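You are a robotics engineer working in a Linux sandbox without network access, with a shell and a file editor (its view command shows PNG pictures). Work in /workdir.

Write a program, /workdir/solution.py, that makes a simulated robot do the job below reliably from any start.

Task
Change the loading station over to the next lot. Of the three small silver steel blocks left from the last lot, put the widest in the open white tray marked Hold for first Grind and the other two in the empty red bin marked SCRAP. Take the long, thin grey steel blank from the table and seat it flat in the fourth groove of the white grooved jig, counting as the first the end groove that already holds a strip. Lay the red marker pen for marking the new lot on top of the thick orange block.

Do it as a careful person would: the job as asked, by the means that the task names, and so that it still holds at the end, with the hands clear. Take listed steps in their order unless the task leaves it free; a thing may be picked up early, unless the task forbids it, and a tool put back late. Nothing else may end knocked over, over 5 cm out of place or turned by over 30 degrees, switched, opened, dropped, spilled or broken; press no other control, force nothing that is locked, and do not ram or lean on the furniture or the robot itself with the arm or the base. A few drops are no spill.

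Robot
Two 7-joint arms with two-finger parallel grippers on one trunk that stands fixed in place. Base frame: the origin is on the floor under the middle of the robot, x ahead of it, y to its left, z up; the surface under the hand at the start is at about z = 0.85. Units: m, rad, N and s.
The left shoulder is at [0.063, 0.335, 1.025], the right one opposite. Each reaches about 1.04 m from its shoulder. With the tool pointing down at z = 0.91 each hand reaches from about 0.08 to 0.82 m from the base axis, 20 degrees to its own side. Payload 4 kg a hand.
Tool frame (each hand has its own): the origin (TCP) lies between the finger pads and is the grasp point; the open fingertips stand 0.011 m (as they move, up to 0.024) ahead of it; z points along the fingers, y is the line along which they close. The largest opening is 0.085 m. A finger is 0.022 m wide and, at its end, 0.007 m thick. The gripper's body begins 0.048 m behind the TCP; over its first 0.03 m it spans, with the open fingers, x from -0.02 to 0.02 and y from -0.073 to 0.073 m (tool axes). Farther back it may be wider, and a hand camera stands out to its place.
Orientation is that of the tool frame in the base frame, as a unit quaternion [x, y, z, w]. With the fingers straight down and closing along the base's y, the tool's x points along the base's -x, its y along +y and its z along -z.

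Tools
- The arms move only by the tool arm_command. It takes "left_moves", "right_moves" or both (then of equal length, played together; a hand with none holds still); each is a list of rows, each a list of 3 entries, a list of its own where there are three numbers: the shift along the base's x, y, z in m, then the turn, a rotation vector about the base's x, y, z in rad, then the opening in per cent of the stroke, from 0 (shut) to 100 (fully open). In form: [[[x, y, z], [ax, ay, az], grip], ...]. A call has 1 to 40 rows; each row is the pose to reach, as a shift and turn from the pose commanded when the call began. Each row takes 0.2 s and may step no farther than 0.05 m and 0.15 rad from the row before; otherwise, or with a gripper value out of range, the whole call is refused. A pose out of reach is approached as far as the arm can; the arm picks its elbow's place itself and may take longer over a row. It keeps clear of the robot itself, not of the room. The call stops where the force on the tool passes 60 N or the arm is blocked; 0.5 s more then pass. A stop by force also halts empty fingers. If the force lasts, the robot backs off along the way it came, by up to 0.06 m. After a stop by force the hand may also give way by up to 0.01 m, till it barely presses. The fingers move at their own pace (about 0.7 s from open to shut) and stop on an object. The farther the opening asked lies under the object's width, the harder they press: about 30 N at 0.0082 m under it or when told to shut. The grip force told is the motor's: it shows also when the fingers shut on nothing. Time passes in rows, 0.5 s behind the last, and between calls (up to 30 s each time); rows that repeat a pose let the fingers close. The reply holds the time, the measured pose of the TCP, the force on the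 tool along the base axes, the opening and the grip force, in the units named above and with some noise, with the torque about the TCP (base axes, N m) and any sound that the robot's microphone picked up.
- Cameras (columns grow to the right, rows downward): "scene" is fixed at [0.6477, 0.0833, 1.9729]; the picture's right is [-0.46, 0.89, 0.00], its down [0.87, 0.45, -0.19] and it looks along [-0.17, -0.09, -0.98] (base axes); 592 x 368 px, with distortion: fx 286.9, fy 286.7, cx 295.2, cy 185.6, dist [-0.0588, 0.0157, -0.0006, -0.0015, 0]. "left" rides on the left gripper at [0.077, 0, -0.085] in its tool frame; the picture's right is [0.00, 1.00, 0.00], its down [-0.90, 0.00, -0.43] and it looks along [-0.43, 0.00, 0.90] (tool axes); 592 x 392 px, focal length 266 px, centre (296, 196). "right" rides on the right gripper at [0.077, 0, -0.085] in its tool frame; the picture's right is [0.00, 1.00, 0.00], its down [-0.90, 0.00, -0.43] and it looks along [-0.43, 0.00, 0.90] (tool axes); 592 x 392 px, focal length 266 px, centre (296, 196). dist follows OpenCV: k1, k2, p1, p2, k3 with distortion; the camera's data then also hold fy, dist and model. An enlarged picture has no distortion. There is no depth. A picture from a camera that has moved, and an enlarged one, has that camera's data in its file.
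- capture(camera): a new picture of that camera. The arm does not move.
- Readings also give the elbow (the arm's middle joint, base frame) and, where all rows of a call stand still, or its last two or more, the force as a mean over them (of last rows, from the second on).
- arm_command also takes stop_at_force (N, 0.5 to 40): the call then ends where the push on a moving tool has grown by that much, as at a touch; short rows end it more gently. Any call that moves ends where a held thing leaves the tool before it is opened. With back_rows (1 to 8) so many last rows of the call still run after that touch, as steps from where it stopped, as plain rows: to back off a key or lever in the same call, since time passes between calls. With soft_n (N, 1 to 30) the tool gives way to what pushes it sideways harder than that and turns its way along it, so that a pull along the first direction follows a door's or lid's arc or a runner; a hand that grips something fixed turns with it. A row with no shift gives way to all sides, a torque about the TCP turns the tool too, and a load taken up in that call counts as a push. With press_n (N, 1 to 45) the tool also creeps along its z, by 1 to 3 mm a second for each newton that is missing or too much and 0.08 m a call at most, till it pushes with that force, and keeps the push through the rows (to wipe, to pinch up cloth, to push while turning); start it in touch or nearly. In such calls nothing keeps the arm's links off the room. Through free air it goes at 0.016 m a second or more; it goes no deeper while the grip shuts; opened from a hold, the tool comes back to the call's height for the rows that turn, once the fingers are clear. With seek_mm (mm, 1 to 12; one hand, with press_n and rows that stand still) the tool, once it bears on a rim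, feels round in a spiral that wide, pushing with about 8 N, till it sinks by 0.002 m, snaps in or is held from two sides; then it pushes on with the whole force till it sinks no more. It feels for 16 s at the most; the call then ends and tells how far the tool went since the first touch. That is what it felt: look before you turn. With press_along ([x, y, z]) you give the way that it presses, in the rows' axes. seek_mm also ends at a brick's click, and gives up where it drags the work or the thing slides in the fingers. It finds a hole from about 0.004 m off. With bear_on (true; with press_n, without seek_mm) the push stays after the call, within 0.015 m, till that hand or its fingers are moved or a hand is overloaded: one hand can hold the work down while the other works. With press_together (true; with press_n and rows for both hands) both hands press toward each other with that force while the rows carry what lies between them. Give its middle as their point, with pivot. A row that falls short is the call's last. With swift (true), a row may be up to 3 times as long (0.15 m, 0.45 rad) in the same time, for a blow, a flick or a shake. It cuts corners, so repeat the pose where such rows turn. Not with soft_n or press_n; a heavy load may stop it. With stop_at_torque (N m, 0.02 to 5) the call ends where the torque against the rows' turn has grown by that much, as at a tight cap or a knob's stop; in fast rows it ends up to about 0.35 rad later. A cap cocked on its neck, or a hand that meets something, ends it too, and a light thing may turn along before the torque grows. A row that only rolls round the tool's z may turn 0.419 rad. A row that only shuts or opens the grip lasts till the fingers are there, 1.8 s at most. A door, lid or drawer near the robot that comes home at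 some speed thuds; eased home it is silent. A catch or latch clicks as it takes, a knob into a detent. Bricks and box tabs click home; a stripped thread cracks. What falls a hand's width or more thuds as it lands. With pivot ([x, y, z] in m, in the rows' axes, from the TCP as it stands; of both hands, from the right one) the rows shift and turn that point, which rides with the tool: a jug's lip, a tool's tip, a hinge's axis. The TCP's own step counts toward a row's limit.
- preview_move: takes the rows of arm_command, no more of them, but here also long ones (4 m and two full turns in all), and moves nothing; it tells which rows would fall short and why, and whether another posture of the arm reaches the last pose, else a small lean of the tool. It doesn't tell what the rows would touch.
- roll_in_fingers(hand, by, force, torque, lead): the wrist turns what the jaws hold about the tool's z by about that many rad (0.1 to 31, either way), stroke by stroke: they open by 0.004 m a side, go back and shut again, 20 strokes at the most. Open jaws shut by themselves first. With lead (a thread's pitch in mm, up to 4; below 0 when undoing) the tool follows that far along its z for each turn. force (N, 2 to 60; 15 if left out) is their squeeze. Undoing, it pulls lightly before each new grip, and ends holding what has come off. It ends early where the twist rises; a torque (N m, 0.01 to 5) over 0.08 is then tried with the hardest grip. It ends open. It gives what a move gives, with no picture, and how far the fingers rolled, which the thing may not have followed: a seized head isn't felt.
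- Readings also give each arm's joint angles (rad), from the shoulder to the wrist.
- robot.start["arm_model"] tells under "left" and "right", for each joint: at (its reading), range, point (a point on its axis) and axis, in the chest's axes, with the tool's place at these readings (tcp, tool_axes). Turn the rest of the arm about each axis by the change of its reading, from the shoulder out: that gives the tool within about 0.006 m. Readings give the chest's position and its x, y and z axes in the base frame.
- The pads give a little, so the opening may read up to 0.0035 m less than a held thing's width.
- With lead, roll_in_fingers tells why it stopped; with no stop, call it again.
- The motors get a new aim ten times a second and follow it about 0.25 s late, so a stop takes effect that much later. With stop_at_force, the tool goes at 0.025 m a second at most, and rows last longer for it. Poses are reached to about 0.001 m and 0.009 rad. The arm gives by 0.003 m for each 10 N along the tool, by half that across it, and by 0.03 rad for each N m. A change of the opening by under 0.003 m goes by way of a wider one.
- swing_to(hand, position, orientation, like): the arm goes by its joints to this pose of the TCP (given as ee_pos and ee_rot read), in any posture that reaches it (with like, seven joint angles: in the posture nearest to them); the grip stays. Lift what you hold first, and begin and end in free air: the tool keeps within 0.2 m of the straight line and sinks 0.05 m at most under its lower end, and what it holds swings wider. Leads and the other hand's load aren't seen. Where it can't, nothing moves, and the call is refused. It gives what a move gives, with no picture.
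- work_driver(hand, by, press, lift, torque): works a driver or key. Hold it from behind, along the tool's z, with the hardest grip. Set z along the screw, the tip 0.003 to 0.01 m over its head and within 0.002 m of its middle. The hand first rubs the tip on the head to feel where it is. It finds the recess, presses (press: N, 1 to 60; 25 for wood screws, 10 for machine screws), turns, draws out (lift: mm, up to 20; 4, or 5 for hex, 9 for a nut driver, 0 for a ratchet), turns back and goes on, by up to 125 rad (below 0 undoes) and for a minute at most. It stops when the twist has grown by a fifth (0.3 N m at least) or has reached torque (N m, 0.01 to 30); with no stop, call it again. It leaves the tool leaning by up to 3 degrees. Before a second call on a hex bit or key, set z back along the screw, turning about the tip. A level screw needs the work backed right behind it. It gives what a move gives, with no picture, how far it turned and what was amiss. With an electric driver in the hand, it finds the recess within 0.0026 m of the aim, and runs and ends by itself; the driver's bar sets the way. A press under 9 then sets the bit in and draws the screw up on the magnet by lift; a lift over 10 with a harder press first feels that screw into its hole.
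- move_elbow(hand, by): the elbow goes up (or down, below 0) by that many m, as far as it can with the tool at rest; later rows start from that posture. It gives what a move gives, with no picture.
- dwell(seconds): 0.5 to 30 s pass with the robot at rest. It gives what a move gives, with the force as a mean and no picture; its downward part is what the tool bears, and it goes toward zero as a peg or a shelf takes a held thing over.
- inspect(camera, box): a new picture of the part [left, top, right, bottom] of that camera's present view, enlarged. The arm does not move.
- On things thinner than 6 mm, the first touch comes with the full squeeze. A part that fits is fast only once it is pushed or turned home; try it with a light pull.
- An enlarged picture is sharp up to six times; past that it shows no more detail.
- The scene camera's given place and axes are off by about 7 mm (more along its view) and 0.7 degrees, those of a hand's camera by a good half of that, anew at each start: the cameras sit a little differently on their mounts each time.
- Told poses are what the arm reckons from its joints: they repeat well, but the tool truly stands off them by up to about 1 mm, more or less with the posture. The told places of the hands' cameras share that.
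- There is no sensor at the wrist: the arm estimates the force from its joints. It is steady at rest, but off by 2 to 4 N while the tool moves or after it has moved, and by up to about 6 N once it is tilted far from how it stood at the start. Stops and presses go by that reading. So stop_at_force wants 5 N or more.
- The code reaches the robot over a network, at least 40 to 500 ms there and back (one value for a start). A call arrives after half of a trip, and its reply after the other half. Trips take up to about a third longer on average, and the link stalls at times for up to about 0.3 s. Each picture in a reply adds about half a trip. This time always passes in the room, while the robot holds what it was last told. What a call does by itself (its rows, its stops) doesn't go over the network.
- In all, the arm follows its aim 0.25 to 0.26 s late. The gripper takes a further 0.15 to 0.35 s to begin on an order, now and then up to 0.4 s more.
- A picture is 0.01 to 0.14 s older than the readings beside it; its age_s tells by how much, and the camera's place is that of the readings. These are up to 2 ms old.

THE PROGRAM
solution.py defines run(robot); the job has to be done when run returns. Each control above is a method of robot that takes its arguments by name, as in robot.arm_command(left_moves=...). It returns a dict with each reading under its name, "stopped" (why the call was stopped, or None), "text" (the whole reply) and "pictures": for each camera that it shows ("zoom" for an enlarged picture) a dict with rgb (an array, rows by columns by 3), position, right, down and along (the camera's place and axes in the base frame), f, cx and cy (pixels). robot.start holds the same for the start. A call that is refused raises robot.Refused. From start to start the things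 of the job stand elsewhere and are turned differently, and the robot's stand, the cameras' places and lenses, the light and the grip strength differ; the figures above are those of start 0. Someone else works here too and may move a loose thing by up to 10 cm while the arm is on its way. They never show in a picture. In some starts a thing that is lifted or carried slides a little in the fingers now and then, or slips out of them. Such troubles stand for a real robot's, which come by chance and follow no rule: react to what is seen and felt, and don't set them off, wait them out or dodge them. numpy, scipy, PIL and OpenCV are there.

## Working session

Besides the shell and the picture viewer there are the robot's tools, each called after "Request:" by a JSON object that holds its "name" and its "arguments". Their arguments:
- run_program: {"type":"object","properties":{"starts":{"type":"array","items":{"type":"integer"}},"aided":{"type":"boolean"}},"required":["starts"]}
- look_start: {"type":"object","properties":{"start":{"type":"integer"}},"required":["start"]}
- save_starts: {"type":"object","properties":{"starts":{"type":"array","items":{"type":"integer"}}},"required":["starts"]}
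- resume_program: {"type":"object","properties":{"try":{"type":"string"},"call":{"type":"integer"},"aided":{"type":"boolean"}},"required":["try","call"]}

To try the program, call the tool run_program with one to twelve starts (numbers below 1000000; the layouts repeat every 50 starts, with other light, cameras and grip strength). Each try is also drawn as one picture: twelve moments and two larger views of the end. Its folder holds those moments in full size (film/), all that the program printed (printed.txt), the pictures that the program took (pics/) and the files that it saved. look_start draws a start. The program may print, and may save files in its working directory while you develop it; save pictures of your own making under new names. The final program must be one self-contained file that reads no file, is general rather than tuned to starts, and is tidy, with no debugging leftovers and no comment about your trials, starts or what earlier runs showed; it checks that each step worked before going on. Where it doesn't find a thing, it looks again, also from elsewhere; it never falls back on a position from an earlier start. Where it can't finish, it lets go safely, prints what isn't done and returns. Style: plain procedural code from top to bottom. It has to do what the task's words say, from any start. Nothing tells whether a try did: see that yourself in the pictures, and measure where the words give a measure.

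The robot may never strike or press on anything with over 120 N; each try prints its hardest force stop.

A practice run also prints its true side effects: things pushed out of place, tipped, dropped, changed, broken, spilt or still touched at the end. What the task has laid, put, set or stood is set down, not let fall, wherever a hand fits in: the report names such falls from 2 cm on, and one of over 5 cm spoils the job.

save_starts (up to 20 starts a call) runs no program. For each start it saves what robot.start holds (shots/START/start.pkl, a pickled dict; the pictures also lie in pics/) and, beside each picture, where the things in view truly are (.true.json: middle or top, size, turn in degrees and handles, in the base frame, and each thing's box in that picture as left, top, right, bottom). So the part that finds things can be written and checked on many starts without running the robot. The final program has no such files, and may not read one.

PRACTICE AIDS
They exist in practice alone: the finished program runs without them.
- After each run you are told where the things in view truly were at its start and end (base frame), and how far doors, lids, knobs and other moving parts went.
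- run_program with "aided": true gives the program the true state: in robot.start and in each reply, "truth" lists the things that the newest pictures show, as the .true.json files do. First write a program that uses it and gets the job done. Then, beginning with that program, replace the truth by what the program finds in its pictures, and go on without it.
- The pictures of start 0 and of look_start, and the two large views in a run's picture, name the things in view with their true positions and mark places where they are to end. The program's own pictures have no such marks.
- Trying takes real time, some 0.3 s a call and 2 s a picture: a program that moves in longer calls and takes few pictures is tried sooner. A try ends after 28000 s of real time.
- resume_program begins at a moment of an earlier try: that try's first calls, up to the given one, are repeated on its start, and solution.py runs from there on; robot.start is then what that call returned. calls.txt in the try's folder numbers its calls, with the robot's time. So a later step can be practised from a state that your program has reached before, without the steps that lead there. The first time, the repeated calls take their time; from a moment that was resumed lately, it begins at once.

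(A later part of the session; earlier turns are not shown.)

View /workdir/pics/a.png

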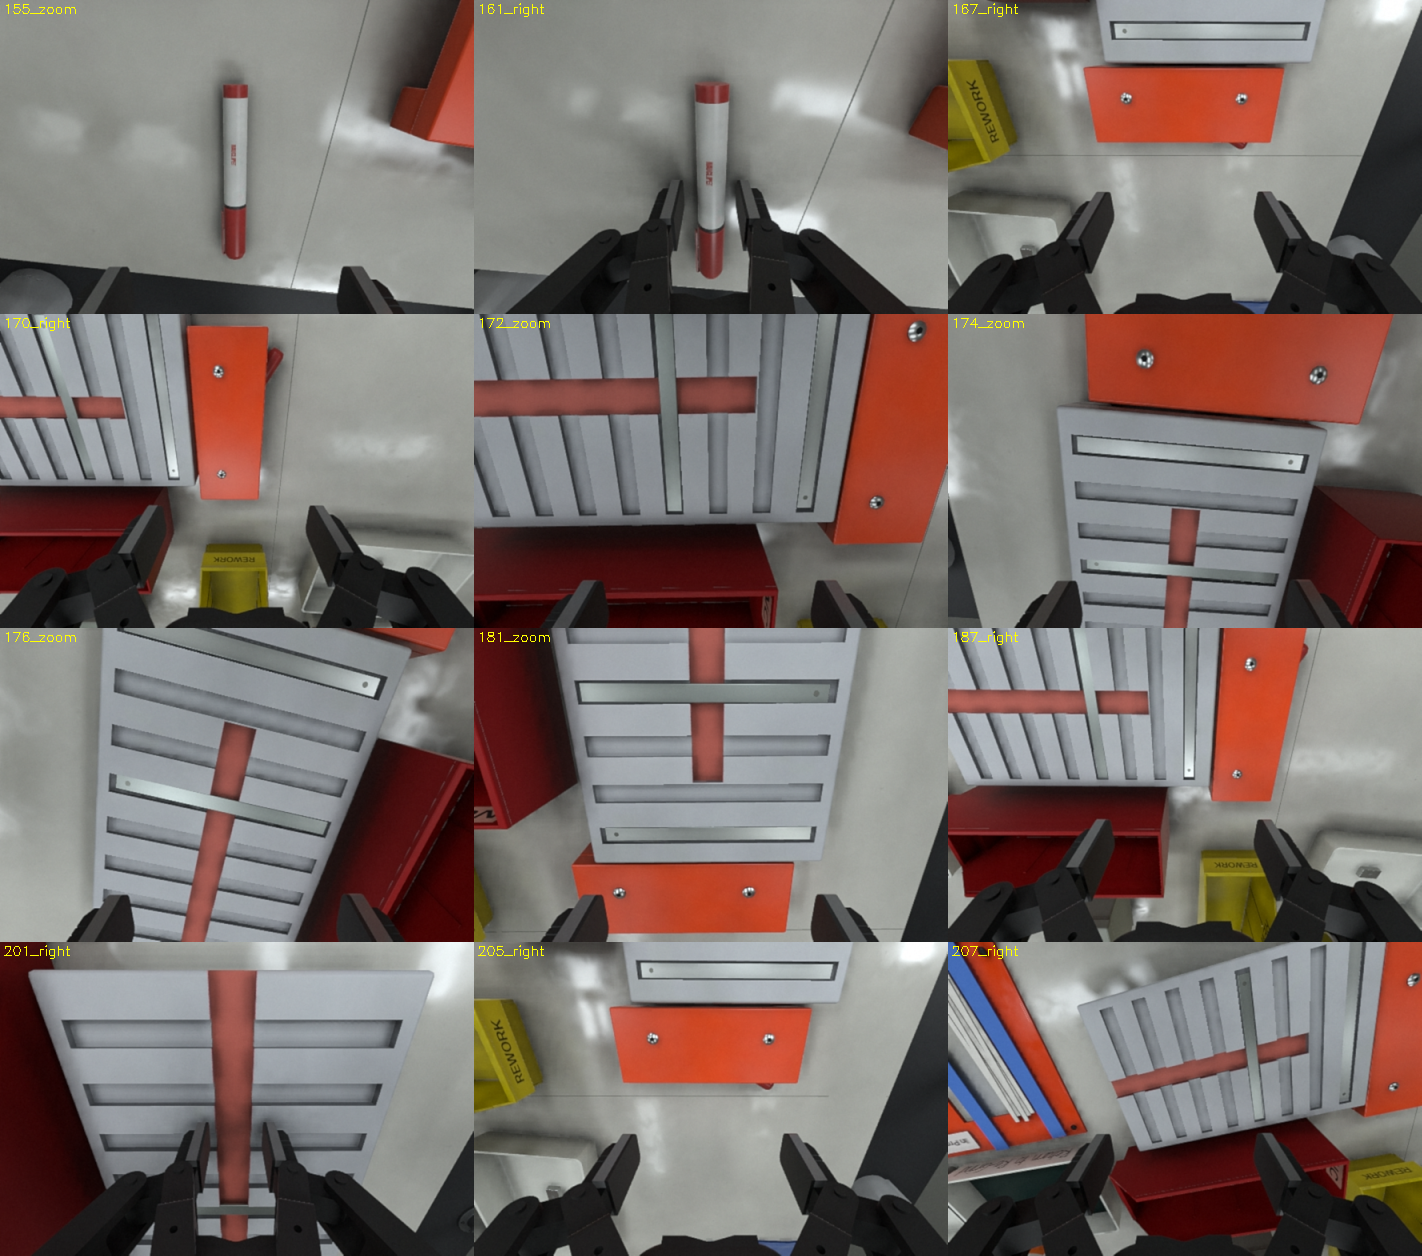

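```bash
cd /workdir && cat p_shapes.py p_find.py; ls runs/069_start7001/film runs/069_start7034/film; cat runs/069_start70{01,06,12,17,23,28,34,39,43}/printed.txt; ls runs/069_start7001/pics/*.png | xargs -n1 basename | tr '\n' ' '; echo; ls runs/069_start7034/pics/*.png | xargs -n1 basename | tr '\n' ' '
```

```text
"""Changes the loading station over to the next lot. Units: m, rad, N."""
from itertools import permutations, product

import cv2
import numpy as np
from scipy.ndimage import gaussian_filter, gaussian_filter1d, maximum_filter1d
from scipy.optimize import least_squares
from scipy.spatial.transform import Rotation

TABLE = 0.85
GROOVE_FLOOR = TABLE + 0.051
PITCH = 0.0355          # from groove to groove
MOUNT_ERROR = np.array([0.003, 0.003, 0.006, 0.005, 0.005, 0.005])


# ---------------------------------------------------------------- what the things look like
# Each thing has its own frame: x along it, z up from what it stands on. The jig's frame lies in
# the middle of the fourth groove from the closed end of the cross channel, with y toward that end.
# A leaning blank is known by its lower end; its frame is the one it would have if it lay flat.

def mirrored(layer, x, y, length, breadth):
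    """A part of a shape together with its mirror images."""
    return [(layer, a, b, length, breadth) for a in {x, -x} for b in {y, -y}]


def loop(length, width, z, corner=0.001):
    """The four edges of a level rectangle, anticlockwise, without its corners."""
    x, y = length / 2, width / 2
    return [((-x + corner, -y, z), (x - corner, -y, z)), ((x, -y + corner, z), (x, y - corner, z)),
            ((x - corner, y, z), (-x + corner, y, z)), ((-x, y - corner, z), (-x, -y + corner, z))]


def steel_bar(length, width, height, step, least, zoom, gaps):
    return {"size": (length, width, height), "cell": 0.001, "step": step, "period": 180, "apart": 0.012,
            "parts": mirrored("side", length / 4, width / 2, length / 2 - 0.004, 0)
            + mirrored("end", length / 2, 0, 0, width - 0.003)
            + mirrored("no side", length / 2 + 0.011, width / 2, 0.004, 0)
            + mirrored("calm", 0, width / 2 + 0.009, length, 0.004)
            + mirrored("plain", length / 4, 0, length / 2, width - 0.003),
            "level": height, "least": least, "sure": 0.48, "gaps": gaps,
            "view turn": 0, "view height": 0.1, "zoom": zoom}


def groove_edges():
    """The upper edges of the jig's grooves and cross channel, with the brighter top on their left."""
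    edges = []
    for y in PITCH * np.arange(-4, 4):
        for near, far in ((0.016, 0.085), (-0.085, -0.016)):
            edges += [((far, y - 0.0075), (near, y - 0.0075)), ((near, y + 0.0075), (far, y + 0.0075))]
        edges += [((0.0888, y + 0.005), (0.0888, y - 0.005)), ((-0.0888, y - 0.005), (-0.0888, y + 0.005))]
        if -4.5 * PITCH < y - PITCH < 0.5 * PITCH:
            edges += [((0.0115, y - 0.011), (0.0115, y - 0.025)), ((-0.0115, y - 0.025), (-0.0115, y - 0.011))]
    return [((*a, 0.056), (*b, 0.056)) for a, b in edges]


NARROW, WIDE = [148, 76, 444, 272], [92, 10, 500, 280]
SHAPES = {
    "block 20": steel_bar(0.035, 0.020, 0.009, 6, 0.28, NARROW, [(0.018, 0.0215), (0.033, 0.0365), (0.0078, 0.0095)]),
    "block 10": steel_bar(0.035, 0.010, 0.009, 6, 0.28, NARROW, [(0.0035, 0.011), (0.033, 0.0365)]),
    "block 5": steel_bar(0.035, 0.005, 0.009, 6, 0.28, NARROW, [(0.0035, 0.011), (0.033, 0.0365)]),
    "blank": steel_bar(0.172, 0.012, 0.002, 1.5, 0.36, WIDE, [(0.0117, 0.0135)]),
    "leaning blank": {
        **steel_bar(0.172, 0.012, 0.002, 3, 0.36, WIDE, [(0.008, 0.0135)]), "period": 360, "apart": 0.04,
        "parts": [("side", x, y, 0.022, 0) for x in (-0.073, -0.049) for y in (-0.006, 0.006)]
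        + [("no side", -0.097, y, 0.004, 0) for y in (-0.006, 0.006)]
        + [("end", -0.086, 0, 0, 0.009), ("plain", -0.061, 0, 0.05, 0.009)]},
    "marker": {
        "size": (0.135, 0.018, 0.018), "level": 0.009, "cell": 0.002, "step": 3, "period": 360, "apart": 0.03,
        "parts": [("red", 0.034, 0, 0.016, 0.008), ("red", 0.055, 0, 0.016, 0.008),
                  ("warm", -0.064, 0, 0.004, 0.008), ("plain", -0.048, 0, 0.02, 0.008),
                  ("plain", 0.004, 0, 0.02, 0.008), ("end", 0.0675, 0, 0, 0.008),
                  ("side", 0.045, 0.009, 0.036, 0), ("side", 0.045, -0.009, 0.036, 0)],
        "edges": loop(0.135, 0.018, 0.009, 0.004), "reach": (0.005, 0.003, 0.002),
        "least": 0.55, "sure": 0.68, "gaps": [(0.014, 0.024)], "view turn": 0, "view height": 0.1, "zoom": WIDE},
    "orange block": {
        "size": (0.198, 0.079, 0.05), "level": 0.05, "cell": 0.003, "step": 3, "period": 180, "apart": 0.05,
        "parts": mirrored("orange", 0.05, 0.02, 0.09, 0.034)
        + mirrored("side", 0.05, 0.0395, 0.09, 0) + mirrored("end", 0.099, 0, 0, 0.07),
        "corners": [(x, y, z) for x in (-0.099, 0.099) for y in (-0.0395, 0.0395) for z in (0, 0.05)],
        "above": 0, "layer": "warm", "sign": 1, "reach": (0.02, 0.008, 0.003),
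        "least": 0.5, "sure": 0.6, "view turn": np.pi / 2, "view height": 0.11, "zoom": None},
    "bin": {
        "size": (0.302, 0.102, 0.115), "level": 0.115, "cell": 0.004, "step": 4, "period": 360, "apart": 0.05,
        "parts": [("red", x, y, 0.075, 0.04) for x in (-0.06, 0.02, 0.105) for y in (-0.025, 0.025)]
        + [("side", x, y, 0.11, 0) for x in (-0.035, 0.085) for y in (-0.05, 0.05)],
        "corners": [(x, y, z) for y in (-0.051, 0.051)
                    for x, z in ((0.151, 0), (0.151, 0.115), (-0.098, 0.115), (-0.151, 0.062), (-0.13, 0))],
        "above": 0.05, "layer": "red", "sign": 1, "reach": (0.04, 0.025, 0.01, 0.004),
        "least": 0.5, "sure": 0.6, "view turn": np.pi / 2, "view height": 0.06, "zoom": None},
    "tray": {
        "size": (0.26, 0.174, 0.052), "level": 0.052, "cell": 0.0025, "step": 2, "period": 180, "apart": 0.05,
        "parts": mirrored("side rim", 0.06, 0.0848, 0.11, 0) + mirrored("end rim", 0.1275, 0.04, 0, 0.07)
        + mirrored("plain", 0.06, 0, 0.11, 0.15) + [("calm", 0, 0, 0.16, 0.08)],
        "edges": loop(0.26, 0.174, 0.052, 0.012) + [(b, a) for a, b in loop(0.251, 0.165, 0.052, 0.008)],
        "sign": 1, "reach": (0.006, 0.003, 0.002),
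        "least": 0.55, "sure": 0.68, "view turn": np.pi / 2, "view height": 0.11, "zoom": None},
    "jig": {
        "size": (0.198, 0.345, 0.056), "level": 0.056, "cell": 0.0025, "step": 2, "period": 360, "apart": 0.02,
        "parts": [("warm", 0, y, 0.016, 0.01) for y in (-0.155, -0.145, -0.1, -0.05, 0.034, 0.042, 0.05)]
        + [("plain", 0, y, 0.016, 0.005) for y in (0.072, 0.079, 0.086)] + mirrored("plain", 0.06, 0, 0.05, 0.24)
        + mirrored("plain", 0.024, 0.04, 0.006, 0.08) + [("plain", x, -0.12, 0.006, 0.06) for x in (-0.024, 0.024)],
        "edges": groove_edges(), "sign": 1, "reach": (0.006, 0.003, 0.0015, 0.001),
        "least": 0.6, "sure": 0.75, "view turn": 0, "view height": 0.11, "zoom": None},
}
BLOCKS = ("block 20", "block 10", "block 5")
STEEL = BLOCKS + ("blank", "leaning blank")
LARGE = ("jig", "orange block", "bin", "tray")




# ---------------------------------------------------------------- finding the things

# From where the table is searched, in the frame of the jig's first place.
LOOKOUTS = [(-0.12, -0.1), (-0.12, 0.14), (-0.12, 0.36), (0.06, 0.36), (0.06, 0.1), (0.08, -0.1), (0.22, 0.44)]
TABLE_EDGE = -0.24

# Where the search for the large things begins, in the same frame.
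NEIGHBOURS = [("bin", 0.17, -0.07, np.pi / 2), ("orange block", 0.02, 0.18, 0), ("tray", 0.28, 0.42, np.pi / 2)]

# What a small thing can lie on, and how high that is.
SURFACES = {"table": TABLE, "jig": TABLE + 0.056, "orange block": TABLE + 0.05,
            "tray": TABLE + 0.0035, "bin": TABLE + 0.0035}


def own_parts(cell, hand):
    """The corners of the fingers and of the load, which the hand's camera sees."""
    stance, half, load = cell[hand]["stance"], cell[hand]["gap"] / 2, cell[hand]["load"]
    tips = 1.8 * (2 * half) ** 2
    parts = [[(0.013, half - 0.002, half + 0.012, tips - 0.002), (0.015, half - 0.002, half + 0.02, tips + 0.04)],
             [(0.021, half, half + 0.03, tips + 0.034), (0.021, 0, 0.08, 0.09)]]
    bodies = [[(x, side * y, z) for width, inner, outer, z in part for x in (-width, width) for y in (inner, outer)]
              for part in parts for side in (-1, 1)]
    if load:
        bodies.append(load_points(load, 0.003, SHAPES[load["name"]]["level"]))
    return [stance[:3] + hand_turn(stance).apply(body) for body in bodies]


def box_corners(box):
    pose, length, width, top = box
    return place(pose, [(x, y, z) for x in (-length, length) for y in (-width, width) for z in (TABLE, top)])


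def table_cover(cell):
    """The corners of the large things, whose edges must not be taken for a small thing's."""
    fixed = [box_corners(box) for box in boxes(cell, leave_out=cell["things"])]
    return fixed + [np.vstack([box_corners(box) for box in solids(name, pose)])
                    for name, pose in cell["things"].items() if name in LARGE]


def look(cell, hand, box=None):
    if box is None:
        picture = cell["robot"].capture(camera=hand)["pictures"][hand]
    else:
        picture = cell["robot"].inspect(camera=hand, box=box)["pictures"]["zoom"]
    return masked(make_view(picture, cell[hand]["mount"]), own_parts(cell, hand))


def holder(cell):
    """The hand that holds something, if one does."""
    return next((hand for hand in SIDE if cell[hand]["load"]), None)


def hands_for(cell, *points):
    """Both hands, first the one that has less far to reach; where both reach well, one that sees goes first."""
    far = {hand: max(np.linalg.norm(point[:2] - shoulder(hand)[:2]) for point in points) for hand in SIDE}
    return sorted(SIDE, key=lambda hand: far[hand] if hand in cell["seeing"] else max(far[hand], 0.7))


def go_over(cell, hands, point, height, yaws, ahead=0.0):
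    """Takes the first of the hands that can to where its camera looks at the point, and tells which."""
    for hand in [holder(cell)] if holder(cell) in cell["seeing"] else [h for h in hands if h in cell["seeing"]]:
        away = outward(hand, point)
        options = [(np.r_[point[:2] + ahead * heading(yaw + turn) - (height + more) * np.sin(tilt) * away,
                          point[2] + (height + more) * np.cos(tilt), yaw + turn, tilt * away],
                    0.03 * abs(tilt) + 0.04 * abs(turn) + 0.3 * more)
                   for yaw in yaws for turn in (0, -0.25, 0.25, -0.5, 0.5)
                   for tilt in (0, 0.15, -0.15, 0.3, -0.3, 0.45, 0.6, 0.75) for more in (0, 0.05)]
        opening = cell[hand]["opening"] if cell[hand]["load"] else STROKE
        stance = best_stance(cell, hand, options, hand_points(opening, cell[hand]["load"]), 0.012)
        if stance is not None:
            use(cell, hand)
            cell[hand]["opening"] = opening
            travel(cell, hand, stance)
            return hand
    return None


def lies_within(cell, surface, point, margin=0.0):
    if surface == "table":
        return local(cell["station"], point)[0] > TABLE_EDGE
    if surface == "jig":
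        pose, *half, _ = solids("jig", cell["things"]["jig"])[0]
    else:
        pose, half = cell["things"][surface], np.divide(SHAPES[surface]["size"][:2], 2)
    return (abs(local(pose, point)) + margin < half).all()


def kind_of(names):
    """The shapes that a picture is matched to: a block is told from the others by fitting all three."""
    return BLOCKS if names[0] in BLOCKS else names[:1]


def leaning_blanks(cell, view, centre, half):
    """Matches for a blank with one end on the table and the other on a known thing; a pose ends with the slope."""
    matches, along = [], np.arange(0.02, 0.175, 0.002)
    for score, name, pose in search(masked(view, table_cover(cell)), ["leaning blank"], centre, half):
        sharp, pose, slope = fit_leaning(view, pose)
        line = place(pose, np.c_[along - SHAPES[name]["size"][0] / 2, 0 * along, 0 * along])
        prop = max(np.arctan((abs(local(box, line)) - 0.003 < size).all(1) * (top - TABLE) / along).max()
                   for box, *size, top in boxes(cell, STEEL))
        if 0 < prop < 0.72 and abs(slope - prop) < 0.2:
            matches.append((0.8 * sharp * score, name, np.r_[pose, (slope + prop) / 2]))
    return matches


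def seen_near(cell, view, names, centre, half, surface):
    """The things of the names' kind that a view shows on a surface, the surest first, as (score, name, pose).

    Small things that are surely there are noted as being in the hands' way."""
    if names[0] == "jig":
        # What has fallen on the jig can spoil the search, but hardly the fit of its many edges.
        pose, share = fit(view, "jig", cell["things"]["jig"])
        return best_apart([(share, "jig", pose)] + detect(view, names, centre, half), 0.02, 8)
    if names[0] in LARGE:
        return detect(view, names, centre, half)
    if surface != "table" and not lies_within(cell, surface, centre, -max(half)):
        return []
    cover = table_cover(cell) if surface == "table" else []
    matches = detect(masked(view, cover), kind_of(names), centre, half, SURFACES[surface])
    matches = [match for match in matches if lies_within(cell, surface, match[2])]
    if surface == "table" and "blank" in names and not any(score > SHAPES["blank"]["sure"] for score, _, _ in matches):
        matches = best_apart(matches + leaning_blanks(cell, view, centre, half), 0, 8)
    for score, name, pose in matches[::-1]:
        if surface == "table" and name != "leaning blank" and score > SHAPES[name]["sure"]:
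            cell["things"][name] = pose
    return matches


def look_closely(cell, hands, names, match, surface, other_side=False):
    """Looks at a match from just above, and follows it till it is squarely in view. Gives it anew, or None."""
    _, name, pose = match
    shape, side = SHAPES[name], cell["view yaw"] + np.pi
    for _ in range(3):
        yaw = wrapped(pose[2] + shape["view turn"], side, np.pi)
        hand = go_over(cell, hands, np.r_[pose[:2], SURFACES[surface] + shape["size"][2]], shape["view height"],
                       [yaw] if other_side else [yaw, yaw + np.pi], 0.03 * (name in LARGE))
        if hand is None:
            return None
        cell["view yaw"] = cell[hand]["stance"][3]
        matches = seen_near(cell, look(cell, hand, shape["zoom"]), names, pose, (0.13, 0.13), surface)
        matches = [match for match in matches if match[1] in names and match[0] > shape["least"]]
        if not matches:
            return None
        match = max(matches, key=lambda match: match[0] - 3 * min(np.linalg.norm(match[2][:2] - pose[:2]), 0.04))
        if alike(match[2], pose, 0.025, 0.3):
            return match
        pose = match[2]
    return None


def surely(match, names):
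    return match is not None and match[1] in names and match[0] > SHAPES[match[1]]["sure"]


def confirm(cell, hands, names, match, surface):
    """Makes sure of a match from close by, and from the other side too where it is faint from the first."""
    first = look_closely(cell, hands, names, match, surface)
    if surely(first, names) or (first is None and not surely(match, names)):
        return first
    second = look_closely(cell, hands, names, first or match, surface, other_side=True)
    if surely(second, names):
        return second
    if first is None or second is None:
        return None
    x, y, turn = abs(relative(first[2], second[2]))
    same = y < 0.004 and turn < 0.1 and x < 0.1 * SHAPES[first[1]]["size"][0]
    return max(first, second, key=lambda match: match[0]) if same else None


def near_any(pose, places, distance):
    return sum(np.linalg.norm(pose[:2] - other[:2]) < distance for other in places)


def jig_views(cell):
    """Three views that between them show the jig's top and what may stick out over it, each with the jig's pose."""
    jig, hand, views = cell["things"]["jig"], cell["seeing"][0], []
    for x, y, turn in ((0, 0.02, np.pi), (0, -0.04, 0), (-0.07, 0.04, 0)):
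        if not go_over(cell, [hand], place(jig, [x, y, SURFACES["jig"]]), 0.13, [jig[2] + turn]):
            break
        view = look(cell, hand)
        views.append((view, fit(view, "jig", jig)[0]))
    return views


def least_change(changes, name, pose, base):
    """How much the top of a steel thing differs from what was there before, in the view where it does so least."""
    top = [(x, y, 1) for x in np.linspace(-0.45, 0.45, 20) for y in (-0.3, 0, 0.3)]
    points = place(pose, np.multiply(top, SHAPES[name]["size"]) + [0, 0, base])
    shown = [sample(change["grey"], project(change, points))[in_view(change, project(change, points), 1)]
             for change in changes]
    return min((abs(values).mean() for values in shown if len(values) > 20), default=0)


def steel_on_jig(cell, names):
    """Matches for steel things on the jig, where it looks different from how it did before the job began."""
    changes = [difference(*now, *bare, SURFACES["jig"]) for now, bare in zip(jig_views(cell), cell["bare jig"])]
    matches = [(score * ramp(least_change(changes, name, pose, base), 0.01, 0.05), name, pose)
               for change in changes for base in (SURFACES["jig"], GROOVE_FLOOR)
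               for score, name, pose in detect(change, kind_of(names), cell["things"]["jig"], (0.11, 0.18), base)
               if name in names and lies_within(cell, "jig", pose)]
    return best_apart(matches, 0.012, 8)


def blocks_in_bin(cell, names):
    """Sure matches for blocks on the floor of the bin, looked at over both of its long walls."""
    pose, matches = cell["things"]["bin"], []
    for turn in (np.pi / 2, -np.pi / 2) if names[0] in BLOCKS else ():
        hand = go_over(cell, hands_for(cell, pose), np.r_[pose[:2], TABLE + 0.115], 0.06, [pose[2] + turn], 0.05)
        if hand:
            matches += seen_near(cell, look(cell, hand), names, pose, (0.16, 0.16), "bin")
    return best_apart([match for match in matches if match[1] in names and match[0] > 0.5], 0.012, 8)


def find(cell, names, near, surfaces=("table",), not_at=(), goal=()):
    """Searches for one of the named things, from where it should be outward. Gives name, pose and surface."""
    spots = [near[:2]] + sorted((place(cell["station"], [x, y, 0])[:2] for x, y in LOOKOUTS),
                                key=lambda spot: np.linalg.norm(spot - near[:2]))
    for yaw in (0, np.pi):
        for surface, matches_on in (("jig", steel_on_jig), ("bin", blocks_in_bin)):
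            if names[0] in STEEL and surface in surfaces:
                surfaces = [other for other in surfaces if other != surface]
                for score, name, pose in matches_on(cell, names):
                    if score > SHAPES[name]["least"] and not near_any(pose, not_at, 0.015):
                        return name, pose, surface
        tried = list(not_at)
        for spot in spots:
            hand = go_over(cell, hands_for(cell, spot), np.r_[spot, TABLE], 0.18, [yaw])
            if hand is None:
                continue
            view = look(cell, hand)
            if "marker" not in names:
                seen_near(cell, view, ["marker"], spot, (0.2, 0.25), "table")
            sights = [(match, surface) for surface in surfaces
                      for match in seen_near(cell, view, names, spot, (0.2, 0.25), surface)
                      if match[0] > 0.8 * SHAPES[match[1]]["least"] and not near_any(match[2], tried, 0.015)]
            sights.sort(key=lambda sight: -sight[0][0] * (1 if sight[0][1] in names else 0.4))
            for match, surface in sights[:3]:
                tried.append(match[2])
                match = confirm(cell, hands_for(cell, match[2], *goal), names, match, surface)
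                if match and not near_any(match[2], not_at, 0.015):
                    return match[1], match[2], surface
        surfaces = SURFACES if names[0] not in LARGE else surfaces
    raise LookupError(f"found no {'block' if names[0] in BLOCKS else names[0]}")


def locate(cell, name, guess):
    """Brings the pose of one of the large things up to date."""
    match = confirm(cell, hands_for(cell, guess), [name], (0, name, guess), "table")
    pose = match[2] if match else find(cell, [name], guess)[1]
    cell["things"][name] = np.r_[pose[:2], wrapped(pose[2], guess[2], np.radians(SHAPES[name]["period"]))]


def still_there(cell, view, name):
    """Whether the view shows one of the large things where it is thought to stand."""
    pose = cell["things"][name]
    return any(score > 0.35 and alike(found, pose, 0.008, 0.05)
               for score, _, found in seen_near(cell, view, [name], pose, (0.13, 0.13), "table")[:1])


def calibrate_hand(cell, hand):
    """Shows the jig to a hand's camera from two sides, and so finds how it sits on its mount.

    Gives the share of the jig's edges that the camera shows."""
    views, poses = [], []
    for turn, shift in ((0, -0.04), (np.pi, 0.02)):
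        point = place(cell["things"]["jig"], [0, shift, SURFACES["jig"]])
        if not go_over(cell, [hand], point, 0.12, [wrapped(cell["things"]["jig"][2], 0, np.pi) + turn]):
            return 0
        views.append(look(cell, hand))
        matches = search(views[-1], ["jig"], point, (0.15, 0.15), count=3)
        fits = [calibrate(views[-1:], [pose]) for _, _, pose in matches]
        if not fits:
            return 0
        poses.append(max(fits, key=lambda fit: fit[2])[1])
    mount, jig, share = calibrate(views, poses)
    if share < 0.7:
        return 0
    cell[hand]["mount"], cell["things"]["jig"] = mount, jig
    return share


def calibrate_hands(cell):
    """Calibrates both cameras. One that shows much less than the other, as a dazzled one does, is not relied on."""
    shares = dict.fromkeys(SIDE, 0)
    for hand in ("left", "right") * 2:
        if shares[hand] < 0.85:
            shares[hand] = calibrate_hand(cell, hand) or shares[hand]
    cell["seeing"] = [hand for hand in SIDE if shares[hand] > max(shares.values()) - 0.15]
    return any(shares.values())


def wide_views(cell):
    """Views of the table from high up: first from where the hands are, then from other places."""
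    for hand in SIDE:
        yield look(cell, hand)
    for spot, (hand, other) in product(((0.36, -0.15), (0.45, -0.3), (0.3, 0.05), (0.45, 0.05)), permutations(SIDE)):
        move(cell, other, np.array([0.38, SIDE[other] * 0.65, 1.1, SIDE[other] * 1.5, 0, 0]))
        move(cell, hand, raised(hand, np.array([*spot, 1.1, SIDE[hand] * 0.6, 0, 0]), 1.1))
        yield look(cell, hand)


def face_screws(cell):
    """Turns the orange block's frame so that its screws lie on the side of -y."""
    pose, view = cell["things"]["orange block"], look(cell, min(SIDE, key=lambda hand: abs(cell[hand]["stance"][1])))
    heads = [place(pose, [(x + dx, y + dy, SURFACES["orange block"] + 0.002) for x in (-0.06, 0.06)
                          for dx in (-0.003, 0, 0.003) for dy in (-0.003, 0, 0.003)]) for y in (-0.01, 0.01)]
    pose[2] += np.pi * np.argmin([colour_along(view, "warm", points).mean() for points in heads])


def survey(cell):
    """Finds the jig, calibrates the hands' cameras on it, and finds the large things round it."""
    for view in wide_views(cell):
        matches = search(view, ["jig"], (0.45, -0.1), (0.25, 0.4), count=3)
        fits = [calibrate([view], [pose]) for _, _, pose in matches]
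        _, jig, share = max(fits, key=lambda fit: fit[2], default=(None, None, 0))
        if share > 0.5:
            cell["station"] = cell["things"]["jig"] = jig
            if calibrate_hands(cell):
                break
    else:
        raise LookupError("found no jig")
    cell["station"], cell["bare jig"] = cell["things"]["jig"], jig_views(cell)
    for name, x, y, turn in NEIGHBOURS:
        locate(cell, name, np.r_[place(cell["station"], [x, y, 0])[:2], cell["station"][2] + turn])
        if name == "orange block":
            face_screws(cell)
runs/069_start7001/film:
00_0s.png
01_25s.png
02_59s.png
03_82s.png
04_104s.png
05_141s.png
06_170s.png
07_224s.png
08_267s.png
09_323s.png
10_410s.png
11_472s.png

runs/069_start7034/film:
00_0s.png
01_25s.png
02_53s.png
03_78s.png
04_104s.png
05_127s.png
06_142s.png
07_169s.png
08_204s.png
09_246s.png
10_294s.png
11_329s.png
000_left.png 000_right.png 000_scene.png 001_right.png 005_left.png 008_left.png 012_right.png 015_right.png 017_right.png 020_right.png 022_right.png 025_right.png 027_right.png 029_right.png 033_left.png 036_left.png 039_zoom.png 050_left.png 058_left.png 063_right.png 065_zoom.png 076_right.png 084_right.png 087_right.png 089_zoom.png 092_zoom.png 102_right.png 110_right.png 114_left.png 118_zoom.png 128_right.png 130_right.png 139_zoom.png 142_left.png 145_zoom.png 150_left.png 158_right.png 161_right.png 164_zoom.png 175_right.png 178_left.png 181_zoom.png 186_left.png 190_left.png 200_zoom.png 
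000_left.png 000_right.png 000_scene.png 001_right.png 005_left.png 008_left.png 012_right.png 015_right.png 017_right.png 020_right.png 022_right.png 025_right.png 029_left.png 030_left.png 032_left.png 035_left.png 038_zoom.png 048_left.png 050_left.png 052_left.png 061_left.png 064_left.png 068_right.png 070_zoom.png 073_zoom.png 075_zoom.png 086_right.png 094_right.png 096_right.png 099_zoom.png 109_right.png 117_right.png 121_left.png 125_zoom.png 135_right.png 137_right.png 146_zoom.png 149_left.png 152_zoom.png 157_left.png 162_left.png 171_zoom.png 
```

```bash
cd /workdir && cat p_vision.py p_fit.py
```

```text
# ---------------------------------------------------------------- pictures

def unit(vectors):
    return vectors / np.linalg.norm(vectors, axis=-1, keepdims=True)


def wrapped(angle, near, period=2 * np.pi):
    return near + (angle - near + period / 2) % period - period / 2


def place(pose, points):
    """Points of a thing's own frame in the base frame; pose is (x, y, yaw)."""
    c, s = np.cos(pose[2]), np.sin(pose[2])
    return np.asarray(points, float) @ [[c, s, 0], [-s, c, 0], [0, 0, 1]] + [pose[0], pose[1], 0]


def local(pose, points):
    """Where points of the base frame lie in a thing's own frame (x and y)."""
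    c, s = np.cos(pose[2]), np.sin(pose[2])
    return (np.asarray(points, float)[..., :2] - pose[:2]) @ [[c, -s], [s, c]]


def relative(frame, pose):
    """A pose in a thing's own frame, with its ends not told apart."""
    return np.r_[local(frame, pose), wrapped(pose[2] - frame[2], 0, np.pi)]


def alike(pose, other, distance, turn):
    difference = relative(pose, other)
    return np.linalg.norm(difference[:2]) < distance and abs(difference[2]) < turn


def mounted(view, mount):
    """The view with its told place corrected by a shift and a turn in the camera's axes."""
    position, axes = view["told"]
    return {**view, "position": position + axes @ mount[:3],
            "axes": axes @ Rotation.from_rotvec(mount[3:]).as_matrix()}


def make_view(picture, mount):
    axes = np.column_stack([picture["right"], picture["down"], picture["along"]])
    rgb = picture["rgb"].astype(np.float32)
    return mounted({"rgb": cv2.GaussianBlur(rgb, (0, 0), 0.8), "free": np.ones(rgb.shape[:2], np.uint8),
                    "grey": np.log(rgb @ np.float32([0.2, 0.5, 0.3]) + 20),
                    "told": (np.array(picture["position"]), Rotation.from_matrix(axes).as_matrix()),
                    "f": picture["f"], "centre": np.array([picture["cx"], picture["cy"]])}, mount)


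def project(view, points):
    rays = (np.asarray(points, float) - view["position"]) @ view["axes"]
    return view["centre"] + view["f"] * rays[..., :2] / np.maximum(rays[..., 2:], 1e-3)


def masked(view, bodies):
    """The view without what these bodies, given by their corners, cover."""
    free = view["free"].copy()
    for corners in bodies:
        cv2.fillConvexPoly(free, cv2.convexHull(np.int32(project(view, corners).clip(-2e4, 2e4))), 0)
    return {**view, "free": free}


def sample(image, pixels):
    flat = (pixels - 0.5).astype(np.float32).reshape(len(pixels), -1, 2)
    values = cv2.remap(image, flat, None, cv2.INTER_LINEAR, borderMode=cv2.BORDER_REPLICATE)
    return values.reshape(pixels.shape[:-1] + image.shape[2:])


def in_view(view, pixels, border):
    inside = (pixels > border).all(-1) & (pixels < np.array(view["free"].shape[::-1]) - border).all(-1)
    return inside & (sample(view["free"], pixels) > 0).reshape(inside.shape)


def difference(view, pose, earlier, earlier_pose, z):
    """The view, less the brightness that an earlier one showed on the same points of a thing's top."""
    pixels = np.dstack(np.indices(view["free"].shape)[::-1]) + 0.5
    rays = np.insert((pixels - view["centre"]) / view["f"], 2, 1, axis=2) @ view["axes"].T
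    points = view["position"] + rays * (z - view["position"][2]) / np.minimum(rays[..., 2:], -0.01)
    pixels = project(earlier, place(earlier_pose, np.insert(local(pose, points), 2, z, axis=2)))
    before = sample(earlier["grey"], pixels)
    change = view["grey"] - before - np.median(view["grey"] - before)
    slack = 0.02 + 0.3 * cv2.morphologyEx(before, cv2.MORPH_GRADIENT, np.ones((3, 3)))
    return {**view, "grey": change - np.clip(change, -slack, slack), "free": view["free"] & in_view(earlier, pixels, 1)}


def ramp(values, low, high):
    return np.clip((values - low) / (high - low), 0, 1)


def colours(rgb):
    """How well each pixel fits the colours that the things are told apart by."""
    r, g, b = np.moveaxis(rgb, -1, 0)
    top = np.maximum(np.maximum(r, g), b) + 5
    saturation = 1 - (np.minimum(np.minimum(r, g), b) + 5) / top
    redness, yellowness = (r - g) / top, (g - b) / top
    return {"plain": ramp(saturation, 0.36, 0.24) * ramp(top, 45, 80),
            "warm": ramp(redness, 0.2, 0.35),
            "red": ramp(redness, 0.35, 0.5) * ramp(yellowness, 0.085, 0.045),
            "orange": ramp(redness, 0.3, 0.45) * ramp(yellowness, 0.03, 0.07) * ramp(top, 110, 150)}


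def colour_along(view, layer, points):
    return colours(sample(view["rgb"], project(view, points)))[layer]


def search(view, shapes, centre, half, base=TABLE, count=8):
    """Matches shapes of one kind to the picture, seen from above, where they stand at the base height.

    A shape's parts are rectangles, each of which should show an edge or a colour.
    Gives the best separate matches round the centre as (score, name, pose)."""
    kind, half = SHAPES[shapes[0]], np.asarray(half)
    cell, margin = kind["cell"], max(kind["size"]) / 2 + 0.02
    corner = np.asarray(centre[:2]) - half - margin
    xs, ys = (corner[i] + np.arange(0, 2 * (half[i] + margin), cell / 2) for i in (0, 1))
    pixels = project(view, np.stack(np.broadcast_arrays(xs[None], ys[:, None], base + kind["level"]), -1))
    seen = in_view(view, pixels, 1)
    if seen.sum() * cell ** 2 / 4 < kind["size"][0] * kind["size"][1] / 2:
        return []
    left, top, width, height = cv2.boundingRect(seen.astype(np.uint8))
    crop = np.s_[top:top + height // 2 * 2, left:left + width // 2 * 2]
    corner = np.array([xs[left], ys[top]]) + cell / 4
    size = np.array([width // 2, height // 2])
    rgb, grey, seen = (cv2.resize(image, size, interpolation=cv2.INTER_AREA) for image in (
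        sample(view["rgb"], pixels[crop]), sample(view["grey"], pixels[crop]), np.float32(seen[crop])))
    sharp = cv2.GaussianBlur(grey, (0, 0), 0.6) - cv2.GaussianBlur(grey, (0, 0), 2.5)
    slope = np.hypot(*np.gradient(sharp))
    noise = 0.004 + 0.8 * np.quantile(slope[seen > 0.9], 0.35)
    maps = {**colours(rgb), "calm": 1 / (1 + (cv2.blur(slope, (3, 3)) / (2.5 * noise)) ** 2)}
    needed = {part[0] for name in shapes for part in SHAPES[name]["parts"]}
    hidden = np.float32(0 if shapes[0] in STEEL else 0.3)
    maps = {name: maps[name] * seen + max(hidden, 0.4 if name == "calm" else 0.15) * (1 - seen)
            for name in needed & set(maps)}

    found = []
    for yaw in np.radians(np.arange(0, kind["period"], kind["step"])):
        turn = np.array([[np.cos(yaw), -np.sin(yaw)], [np.sin(yaw), np.cos(yaw)]])
        extent = np.int32(abs(turn.T) @ size)
        warp = np.c_[turn, size / 2 - turn @ extent / 2]
        turned = {name: cv2.warpAffine(image, warp, extent, flags=cv2.INTER_LINEAR | cv2.WARP_INVERSE_MAP)
                  for name, image in {**maps, "sharp": sharp, "seen": seen}.items()}
        shown = turned["seen"] > 0.9
        for name, dx, dy, run, across in (("side", 0, 1, (9, 1), (3, 1)), ("end", 1, 0, (1, 5), (1, 3))):
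            if name in needed:
                edge = cv2.blur(cv2.Sobel(turned["sharp"], -1, dx, dy, ksize=1, scale=0.5), run) ** 2
                askew = cv2.blur(cv2.Sobel(turned["sharp"], -1, dy, dx, ksize=1, scale=0.5) ** 2, run)
                edge /= cv2.dilate(edge, np.ones(across), iterations=3) + askew + (2 * noise) ** 2
                turned[name] = np.where(shown, cv2.dilate(edge, np.ones(across)), hidden)
                turned["no " + name] = 1 - turned[name]
            if name + " rim" in needed:
                ridge = -cv2.blur(cv2.Sobel(turned["sharp"], -1, 2 * dx, 2 * dy, ksize=1), run)
                ridge = cv2.dilate(np.maximum(ridge, 0), np.ones(across))
                turned[name + " rim"] = np.where(shown, ridge / (ridge + 2 * noise), hidden)
        pad = int(margin / cell) + 2
        logs = {}
        for name in shapes:
            total = np.zeros(extent[::-1], np.float32)
            for layer, u, v, length, breadth in SHAPES[name]["parts"]:
                window = (int(length / cell / 2) * 2 + 1, int(breadth / cell / 2) * 2 + 1)
                if (layer, window) not in logs:
                    mean = np.pad(cv2.blur(turned[layer], window), pad)
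                    logs[layer, window] = np.log(np.maximum(mean, 0) + 0.03)
                column, row = pad + round(u / cell), pad + round(v / cell)
                total += logs[layer, window][row:row + extent[1], column:column + extent[0]]
            total /= len(SHAPES[name]["parts"])
            peaks = (total == cv2.dilate(total, np.ones((9, 9)))) & (total > np.log(max(0.3, hidden + 0.06)))
            for row, column in np.argwhere(peaks):
                at = corner + cell * (warp @ [column, row, 1])
                if (abs(at - centre[:2]) <= half).all():
                    found.append((float(np.exp(total[row, column])), name, np.r_[at, yaw]))
    return best_apart(found, kind["apart"], count)


def best_apart(matches, apart, count):
    kept = []
    for match in sorted(matches, key=lambda match: -match[0]):
        if all(np.linalg.norm(match[2][:2] - other[2][:2]) > apart for other in kept):
            kept.append(match)
        if len(kept) == count:
            break
    return kept


def outline(view, name, pose, base):
    """Points on a thing's edges in its own frame, each with a second point just ahead of it."""
    shape = SHAPES[name]
    if "corners" in shape:
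        corners = np.array(shape["corners"])
        pixels = project(view, place(pose, corners) + [0, 0, base])
        hull = corners[cv2.convexHull(np.float32(pixels), clockwise=True, returnPoints=False)[:, 0]]
        edges = [edge for edge in zip(hull, np.roll(hull, -1, axis=0)) if min(edge[0][2], edge[1][2]) >= shape["above"]]
    else:
        edges = np.array(shape["edges"])
    points, ahead = [], []
    for start, end in edges:
        length = np.linalg.norm(end - start)
        count = int(np.clip(length / 0.004, 4, 30))
        points.append(start + (end - start) * (np.arange(count)[:, None] + 0.5) / count + [0, 0, base])
        ahead.append(points[-1] + (end - start) * 0.001 / length)
    return np.vstack(points), np.vstack(ahead)


def trace(view, name, pose, base, reach):
    """Looks for the thing's edges within reach of where the pose puts them."""
    shape = SHAPES[name]
    image = colours(view["rgb"])[shape["layer"]] if "layer" in shape else view["grey"]
    points, ahead = outline(view, name, pose, base)
    pixels = project(view, place(pose, points))
    along = unit(project(view, place(pose, ahead)) - pixels)
    normal = along[:, ::-1] * [1, -1]
    scale = view["f"] / np.maximum((place(pose, points) - view["position"]) @ view["axes"][:, 2], 0.05)
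    span = max(reach * np.median(scale), 1.5)
    offsets = np.arange(-np.ceil(span) - 3, np.ceil(span) + 3.1, 0.25)
    profiles = sample(image, pixels[:, None, None] + normal[:, None, None] * offsets[:, None, None]
                      + along[:, None, None] * np.arange(-3, 4)[:, None]).mean(2)
    slopes = 4 * gaussian_filter1d(profiles, 3, axis=1, order=1)
    slopes = slopes * shape["sign"] if "sign" in shape else abs(slopes)
    peaks = (slopes >= np.roll(slopes, 1, 1)) & (slopes > np.roll(slopes, -1, 1)) & (abs(offsets) <= span)
    best = (slopes * peaks * np.exp(-(offsets / span) ** 2)).argmax(1).clip(1, len(offsets) - 2)
    rows = np.arange(len(best))
    before, peak, after = (slopes[rows, best + k] for k in (-1, 0, 1))
    offset = offsets[best] + 0.125 * (before - after) / np.minimum(before - 2 * peak + after, -1e-9)
    shown = in_view(view, pixels, 4)
    strong = peak > (0.05 if "layer" in shape else 0.012)
    found = shown & peaks[rows, best] & strong
    return {"points": points[found], "pixels": (pixels + normal * offset[:, None])[found],
            "normal": normal[found], "scale": scale[found], "shown": shown.sum(), "count": len(shown)}


def misfit(view, pose, edges):
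    """How far each traced edge point lies from the model's edge."""
    shift = project(view, place(pose, edges["points"])) - edges["pixels"]
    return (shift * edges["normal"]).sum(1) / edges["scale"]


def fit(view, name, pose, base=TABLE, reaches=None):
    """Moves the pose till the model's edges lie on the picture's. Also gives the share that does."""
    for reach in reaches or SHAPES[name]["reach"]:
        edges, start = trace(view, name, pose, base, reach), pose
        if len(edges["points"]) < 8:
            return pose, 0.0
        pose = least_squares(lambda p: np.r_[misfit(view, p, edges), (p - start) * [0.05, 0.05, 0.002]] / reach,
                             start, loss="cauchy", f_scale=0.3, x_scale=[0.001, 0.001, 0.01], max_nfev=20).x
    close = abs(misfit(view, pose, edges)) < np.maximum(reach / 2, 0.6 / edges["scale"])
    return pose, close.sum() / max(edges["shown"], 0.6 * edges["count"])


def sharpness(view, pose, z, axis, run, offsets):
    """How sharp an edge runs along one of a thing's axes, over the run, at each of the offsets from that axis."""
    pieces = int((run[1] - run[0]) / 0.012) + 1
    along, across = np.meshgrid(np.linspace(*run, 12 * pieces), offsets, indexing="ij")
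    points = np.dstack([along, across][::1 - 2 * axis] + [np.full(along.shape, z)])
    grey = sample(view["grey"], project(view, place(pose, points))).reshape(pieces, 12, -1).mean(1)
    slopes = 4 * abs(gaussian_filter1d(grey, 3, order=1) - gaussian_filter1d(grey, 10, order=1))
    return np.exp(np.log(slopes + 0.01).mean(0)) - 0.01


def opposite_edges(view, pose, levels, axis, run, gap, reach):
    """Finds the two edges of a bar that lie a gap apart: gives their merit, middle and strengths, and the noise."""
    step = np.linalg.norm([*pose[:2], levels[0]] - view["position"]) / view["f"] / 4
    half, free = round(gap / 2 / step), int(reach / step) + 1
    offsets = step * np.arange(-half - free - 24, half + free + 25)
    top, foot = (sharpness(view, pose, z, axis, run, offsets) for z in levels)
    camera = local(pose, view["position"])[1 - axis]
    middles = np.arange(half + 24, len(offsets) - half - 24)
    strengths = [maximum_filter1d(np.hypot(top, 0.7 * foot) if side * camera > gap / 2 + 0.02 else abs(top), 3)
                 [middles + side * half] for side in (-1, 1)]
    noise = np.quantile(top, 0.25) + 0.0005
    merit = gaussian_filter1d(np.log(strengths[0] + noise) + np.log(strengths[1] + noise), 1)
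    best = merit.argmax()
    return merit[best], offsets[middles[best]], sorted(strength[best] for strength in strengths), noise


def fit_bar(view, names, pose, base, reach=0.008):
    """Fits the likeliest of some steel bars of one length near the pose. Gives (score, name, pose)."""
    length, _, height = SHAPES[names[0]]["size"]
    levels, end = (base + height, base), length / 2
    for turns in np.outer([0.002, 0.0005], np.arange(-4, 5)) / length:
        (_, shift, sides, noise), name, yaw = max(
            ((opposite_edges(view, pose + [0, 0, turn], levels, 0, (0.003 - end, end - 0.003),
                             SHAPES[name]["size"][1], reach), name, pose[2] + turn)
             for turn in turns for name in names), key=lambda option: option[0][0])
        pose = np.r_[place([*pose[:2], yaw], [0, shift, 0])[:2], yaw]
        half = SHAPES[name]["size"][1] / 2
        _, shift, ends, _ = opposite_edges(view, pose, levels, 1, (0.001 - half, half - 0.001), length, reach)
        pose, reach = np.r_[place(pose, [shift, 0, 0])[:2], yaw], 0.003
    offsets = np.arange(-0.02, 0.02, np.linalg.norm([*pose[:2], base] - view["position"]) / view["f"] / 4)
    beyond = [sharpness(view, pose, levels[0], 0, run, offsets) for run in (
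        (end + 0.008, end + 0.016), (-end - 0.016, -end - 0.008))]
    runs_on = max(min(edge[abs(offsets - y) < 0.0015].max() for y in (-half, half)) for edge in beyond)
    doubt = 3 * noise + 0.03 * sides[1]
    middle = place(pose, np.linspace([0.003 - end, 0, levels[0]], [end - 0.003, 0, levels[0]], 30))
    grey = colour_along(view, "plain", middle).mean()
    return grey * np.sqrt(sides[0] / (sides[0] + doubt + runs_on) * ends[0] / (ends[0] + doubt)), name, pose


def fit_leaning(view, pose):
    """Follows a blank up from its lower end. Gives a score, its pose and its slope."""
    length, width, height = SHAPES["blank"]["size"]
    foot = place(pose, [-length / 2, 0, TABLE])
    camera = view["position"] - foot

    def follow(slope, turn):
        yaw = pose[2] + turn + np.arctan(local(pose, view["position"])[1] / camera[2] * np.tan(slope))
        axes = Rotation.from_euler("ZY", [yaw, -slope]).as_matrix()
        level = {**view, "position": camera @ axes, "axes": axes.T @ view["axes"]}
        return *opposite_edges(level, np.zeros(3), (height, 0), 0, (0.003, length - 0.012), width, 0.003), level, yaw

    slope, turn = 0.3, 0.0
    for rise, swing in ((0.1, 0.008), (0.04, 0.003), (0.02, 0.001)):
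        turn = max(turn + swing * np.arange(-8, 9), key=lambda turn: follow(slope, turn)[0])
        slope = max(slope + rise * np.arange(-4, 5), key=lambda slope: follow(slope, turn)[0])
    _, shift, sides, noise, level, yaw = follow(slope, turn)
    grey = colour_along(level, "plain", np.linspace([0.003, shift, height], [length - 0.012, shift, height], 30)).mean()
    pose = np.r_[place([*foot[:2], yaw], [length / 2, shift, 0])[:2], yaw]
    return grey * sides[0] / (sides[0] + 3 * noise + 0.03 * sides[1]), pose, slope


def across_channel(view, jig):
    """The pose of a blank that bridges the jig's red cross channel, or None."""
    (length, width, height), step = SHAPES["blank"]["size"], 0.00025
    along, across = np.meshgrid(np.linspace(-0.007, 0.007, 8), np.arange(-0.16, 0.055, step))
    levels, bridges = [GROOVE_FLOOR + height] * 2, []
    for slope in np.arange(-0.8, 0.81, 0.02):
        pixels = project(view, place(jig, np.dstack([along, across + slope * along, 0 * along + levels[0]])))
        red, green, _ = np.moveaxis(sample(view["rgb"], pixels), -1, 0)
        rise = gaussian_filter1d(((red - green) / (red + 5)).mean(1), 2, order=1) * in_view(view, pixels, 1).all(1)
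        half = round(width / 2 * np.hypot(1, slope) / step)
        merit = np.sqrt(np.maximum(-rise[:-2 * half], 0) * np.maximum(rise[2 * half:], 0))
        bridges.append((merit.max(), across[merit.argmax() + half, 0], np.arctan(slope)))
    merit, y, turn = max(bridges)
    if merit < 0.015:
        return None
    pose = max((np.r_[place(jig, [0, y, 0])[:2], jig[2] + turn + more] for more in np.arange(-0.08, 0.081, 0.004)),
               key=lambda pose: opposite_edges(view, pose, levels, 0, (-0.06, 0.06), width, 0.0003)[0])
    shift = opposite_edges(view, pose, levels, 1, (0.002 - width / 2, width / 2 - 0.002), length, 0.03)[1]
    return np.r_[place(pose, [shift, 0, 0])[:2], pose[2]]


def detect(view, names, centre, half, base=TABLE, count=8):
    """The best matches for things of one kind near the centre, as (score, name, pose)."""
    matches = []
    for score, name, pose in search(view, names, centre, half, base, count):
        if name in STEEL:
            sharp, name, pose = fit_bar(view, names, pose, base)
            matches.append((sharp * np.sqrt(score), name, pose))
            continue
        for flip in (0, np.pi) if name == "bin" else (0,):
            fitted, share = fit(view, name, pose + [0, 0, flip], base)
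            matches.append((np.sqrt(share * score), name, fitted))
    return best_apart(matches, SHAPES[names[0]]["apart"], count)


def calibrate(views, poses):
    """Fits the camera's true place on its mount, and the jig's pose, to views of the jig.

    Also gives the share of the jig's edges that then lie where they should."""
    def errors(values):
        misses = np.concatenate([misfit(mounted(view, values[:6]), values[6:], edges)
                                 for view, edges in zip(views, traced)]) / (0.3 * reach)
        return np.r_[np.sign(misses) * np.sqrt(np.log1p(misses ** 2)), 4 * values[:6] / MOUNT_ERROR]

    values = np.r_[np.zeros(6), poses[0]]
    for reach in (0.012, 0.008, 0.004, 0.002, 0.001):
        traced = [trace(view, "jig", pose, TABLE, reach) for view, pose in zip(views, poses)]
        values = least_squares(errors, values, x_scale=0.001, max_nfev=30).x
        views, poses = [mounted(view, values[:6]) for view in views], [values[6:]] * len(views)
    return values[:6], values[6:], min(fit(view, "jig", values[6:], reaches=[0.001])[1] for view in views)
```

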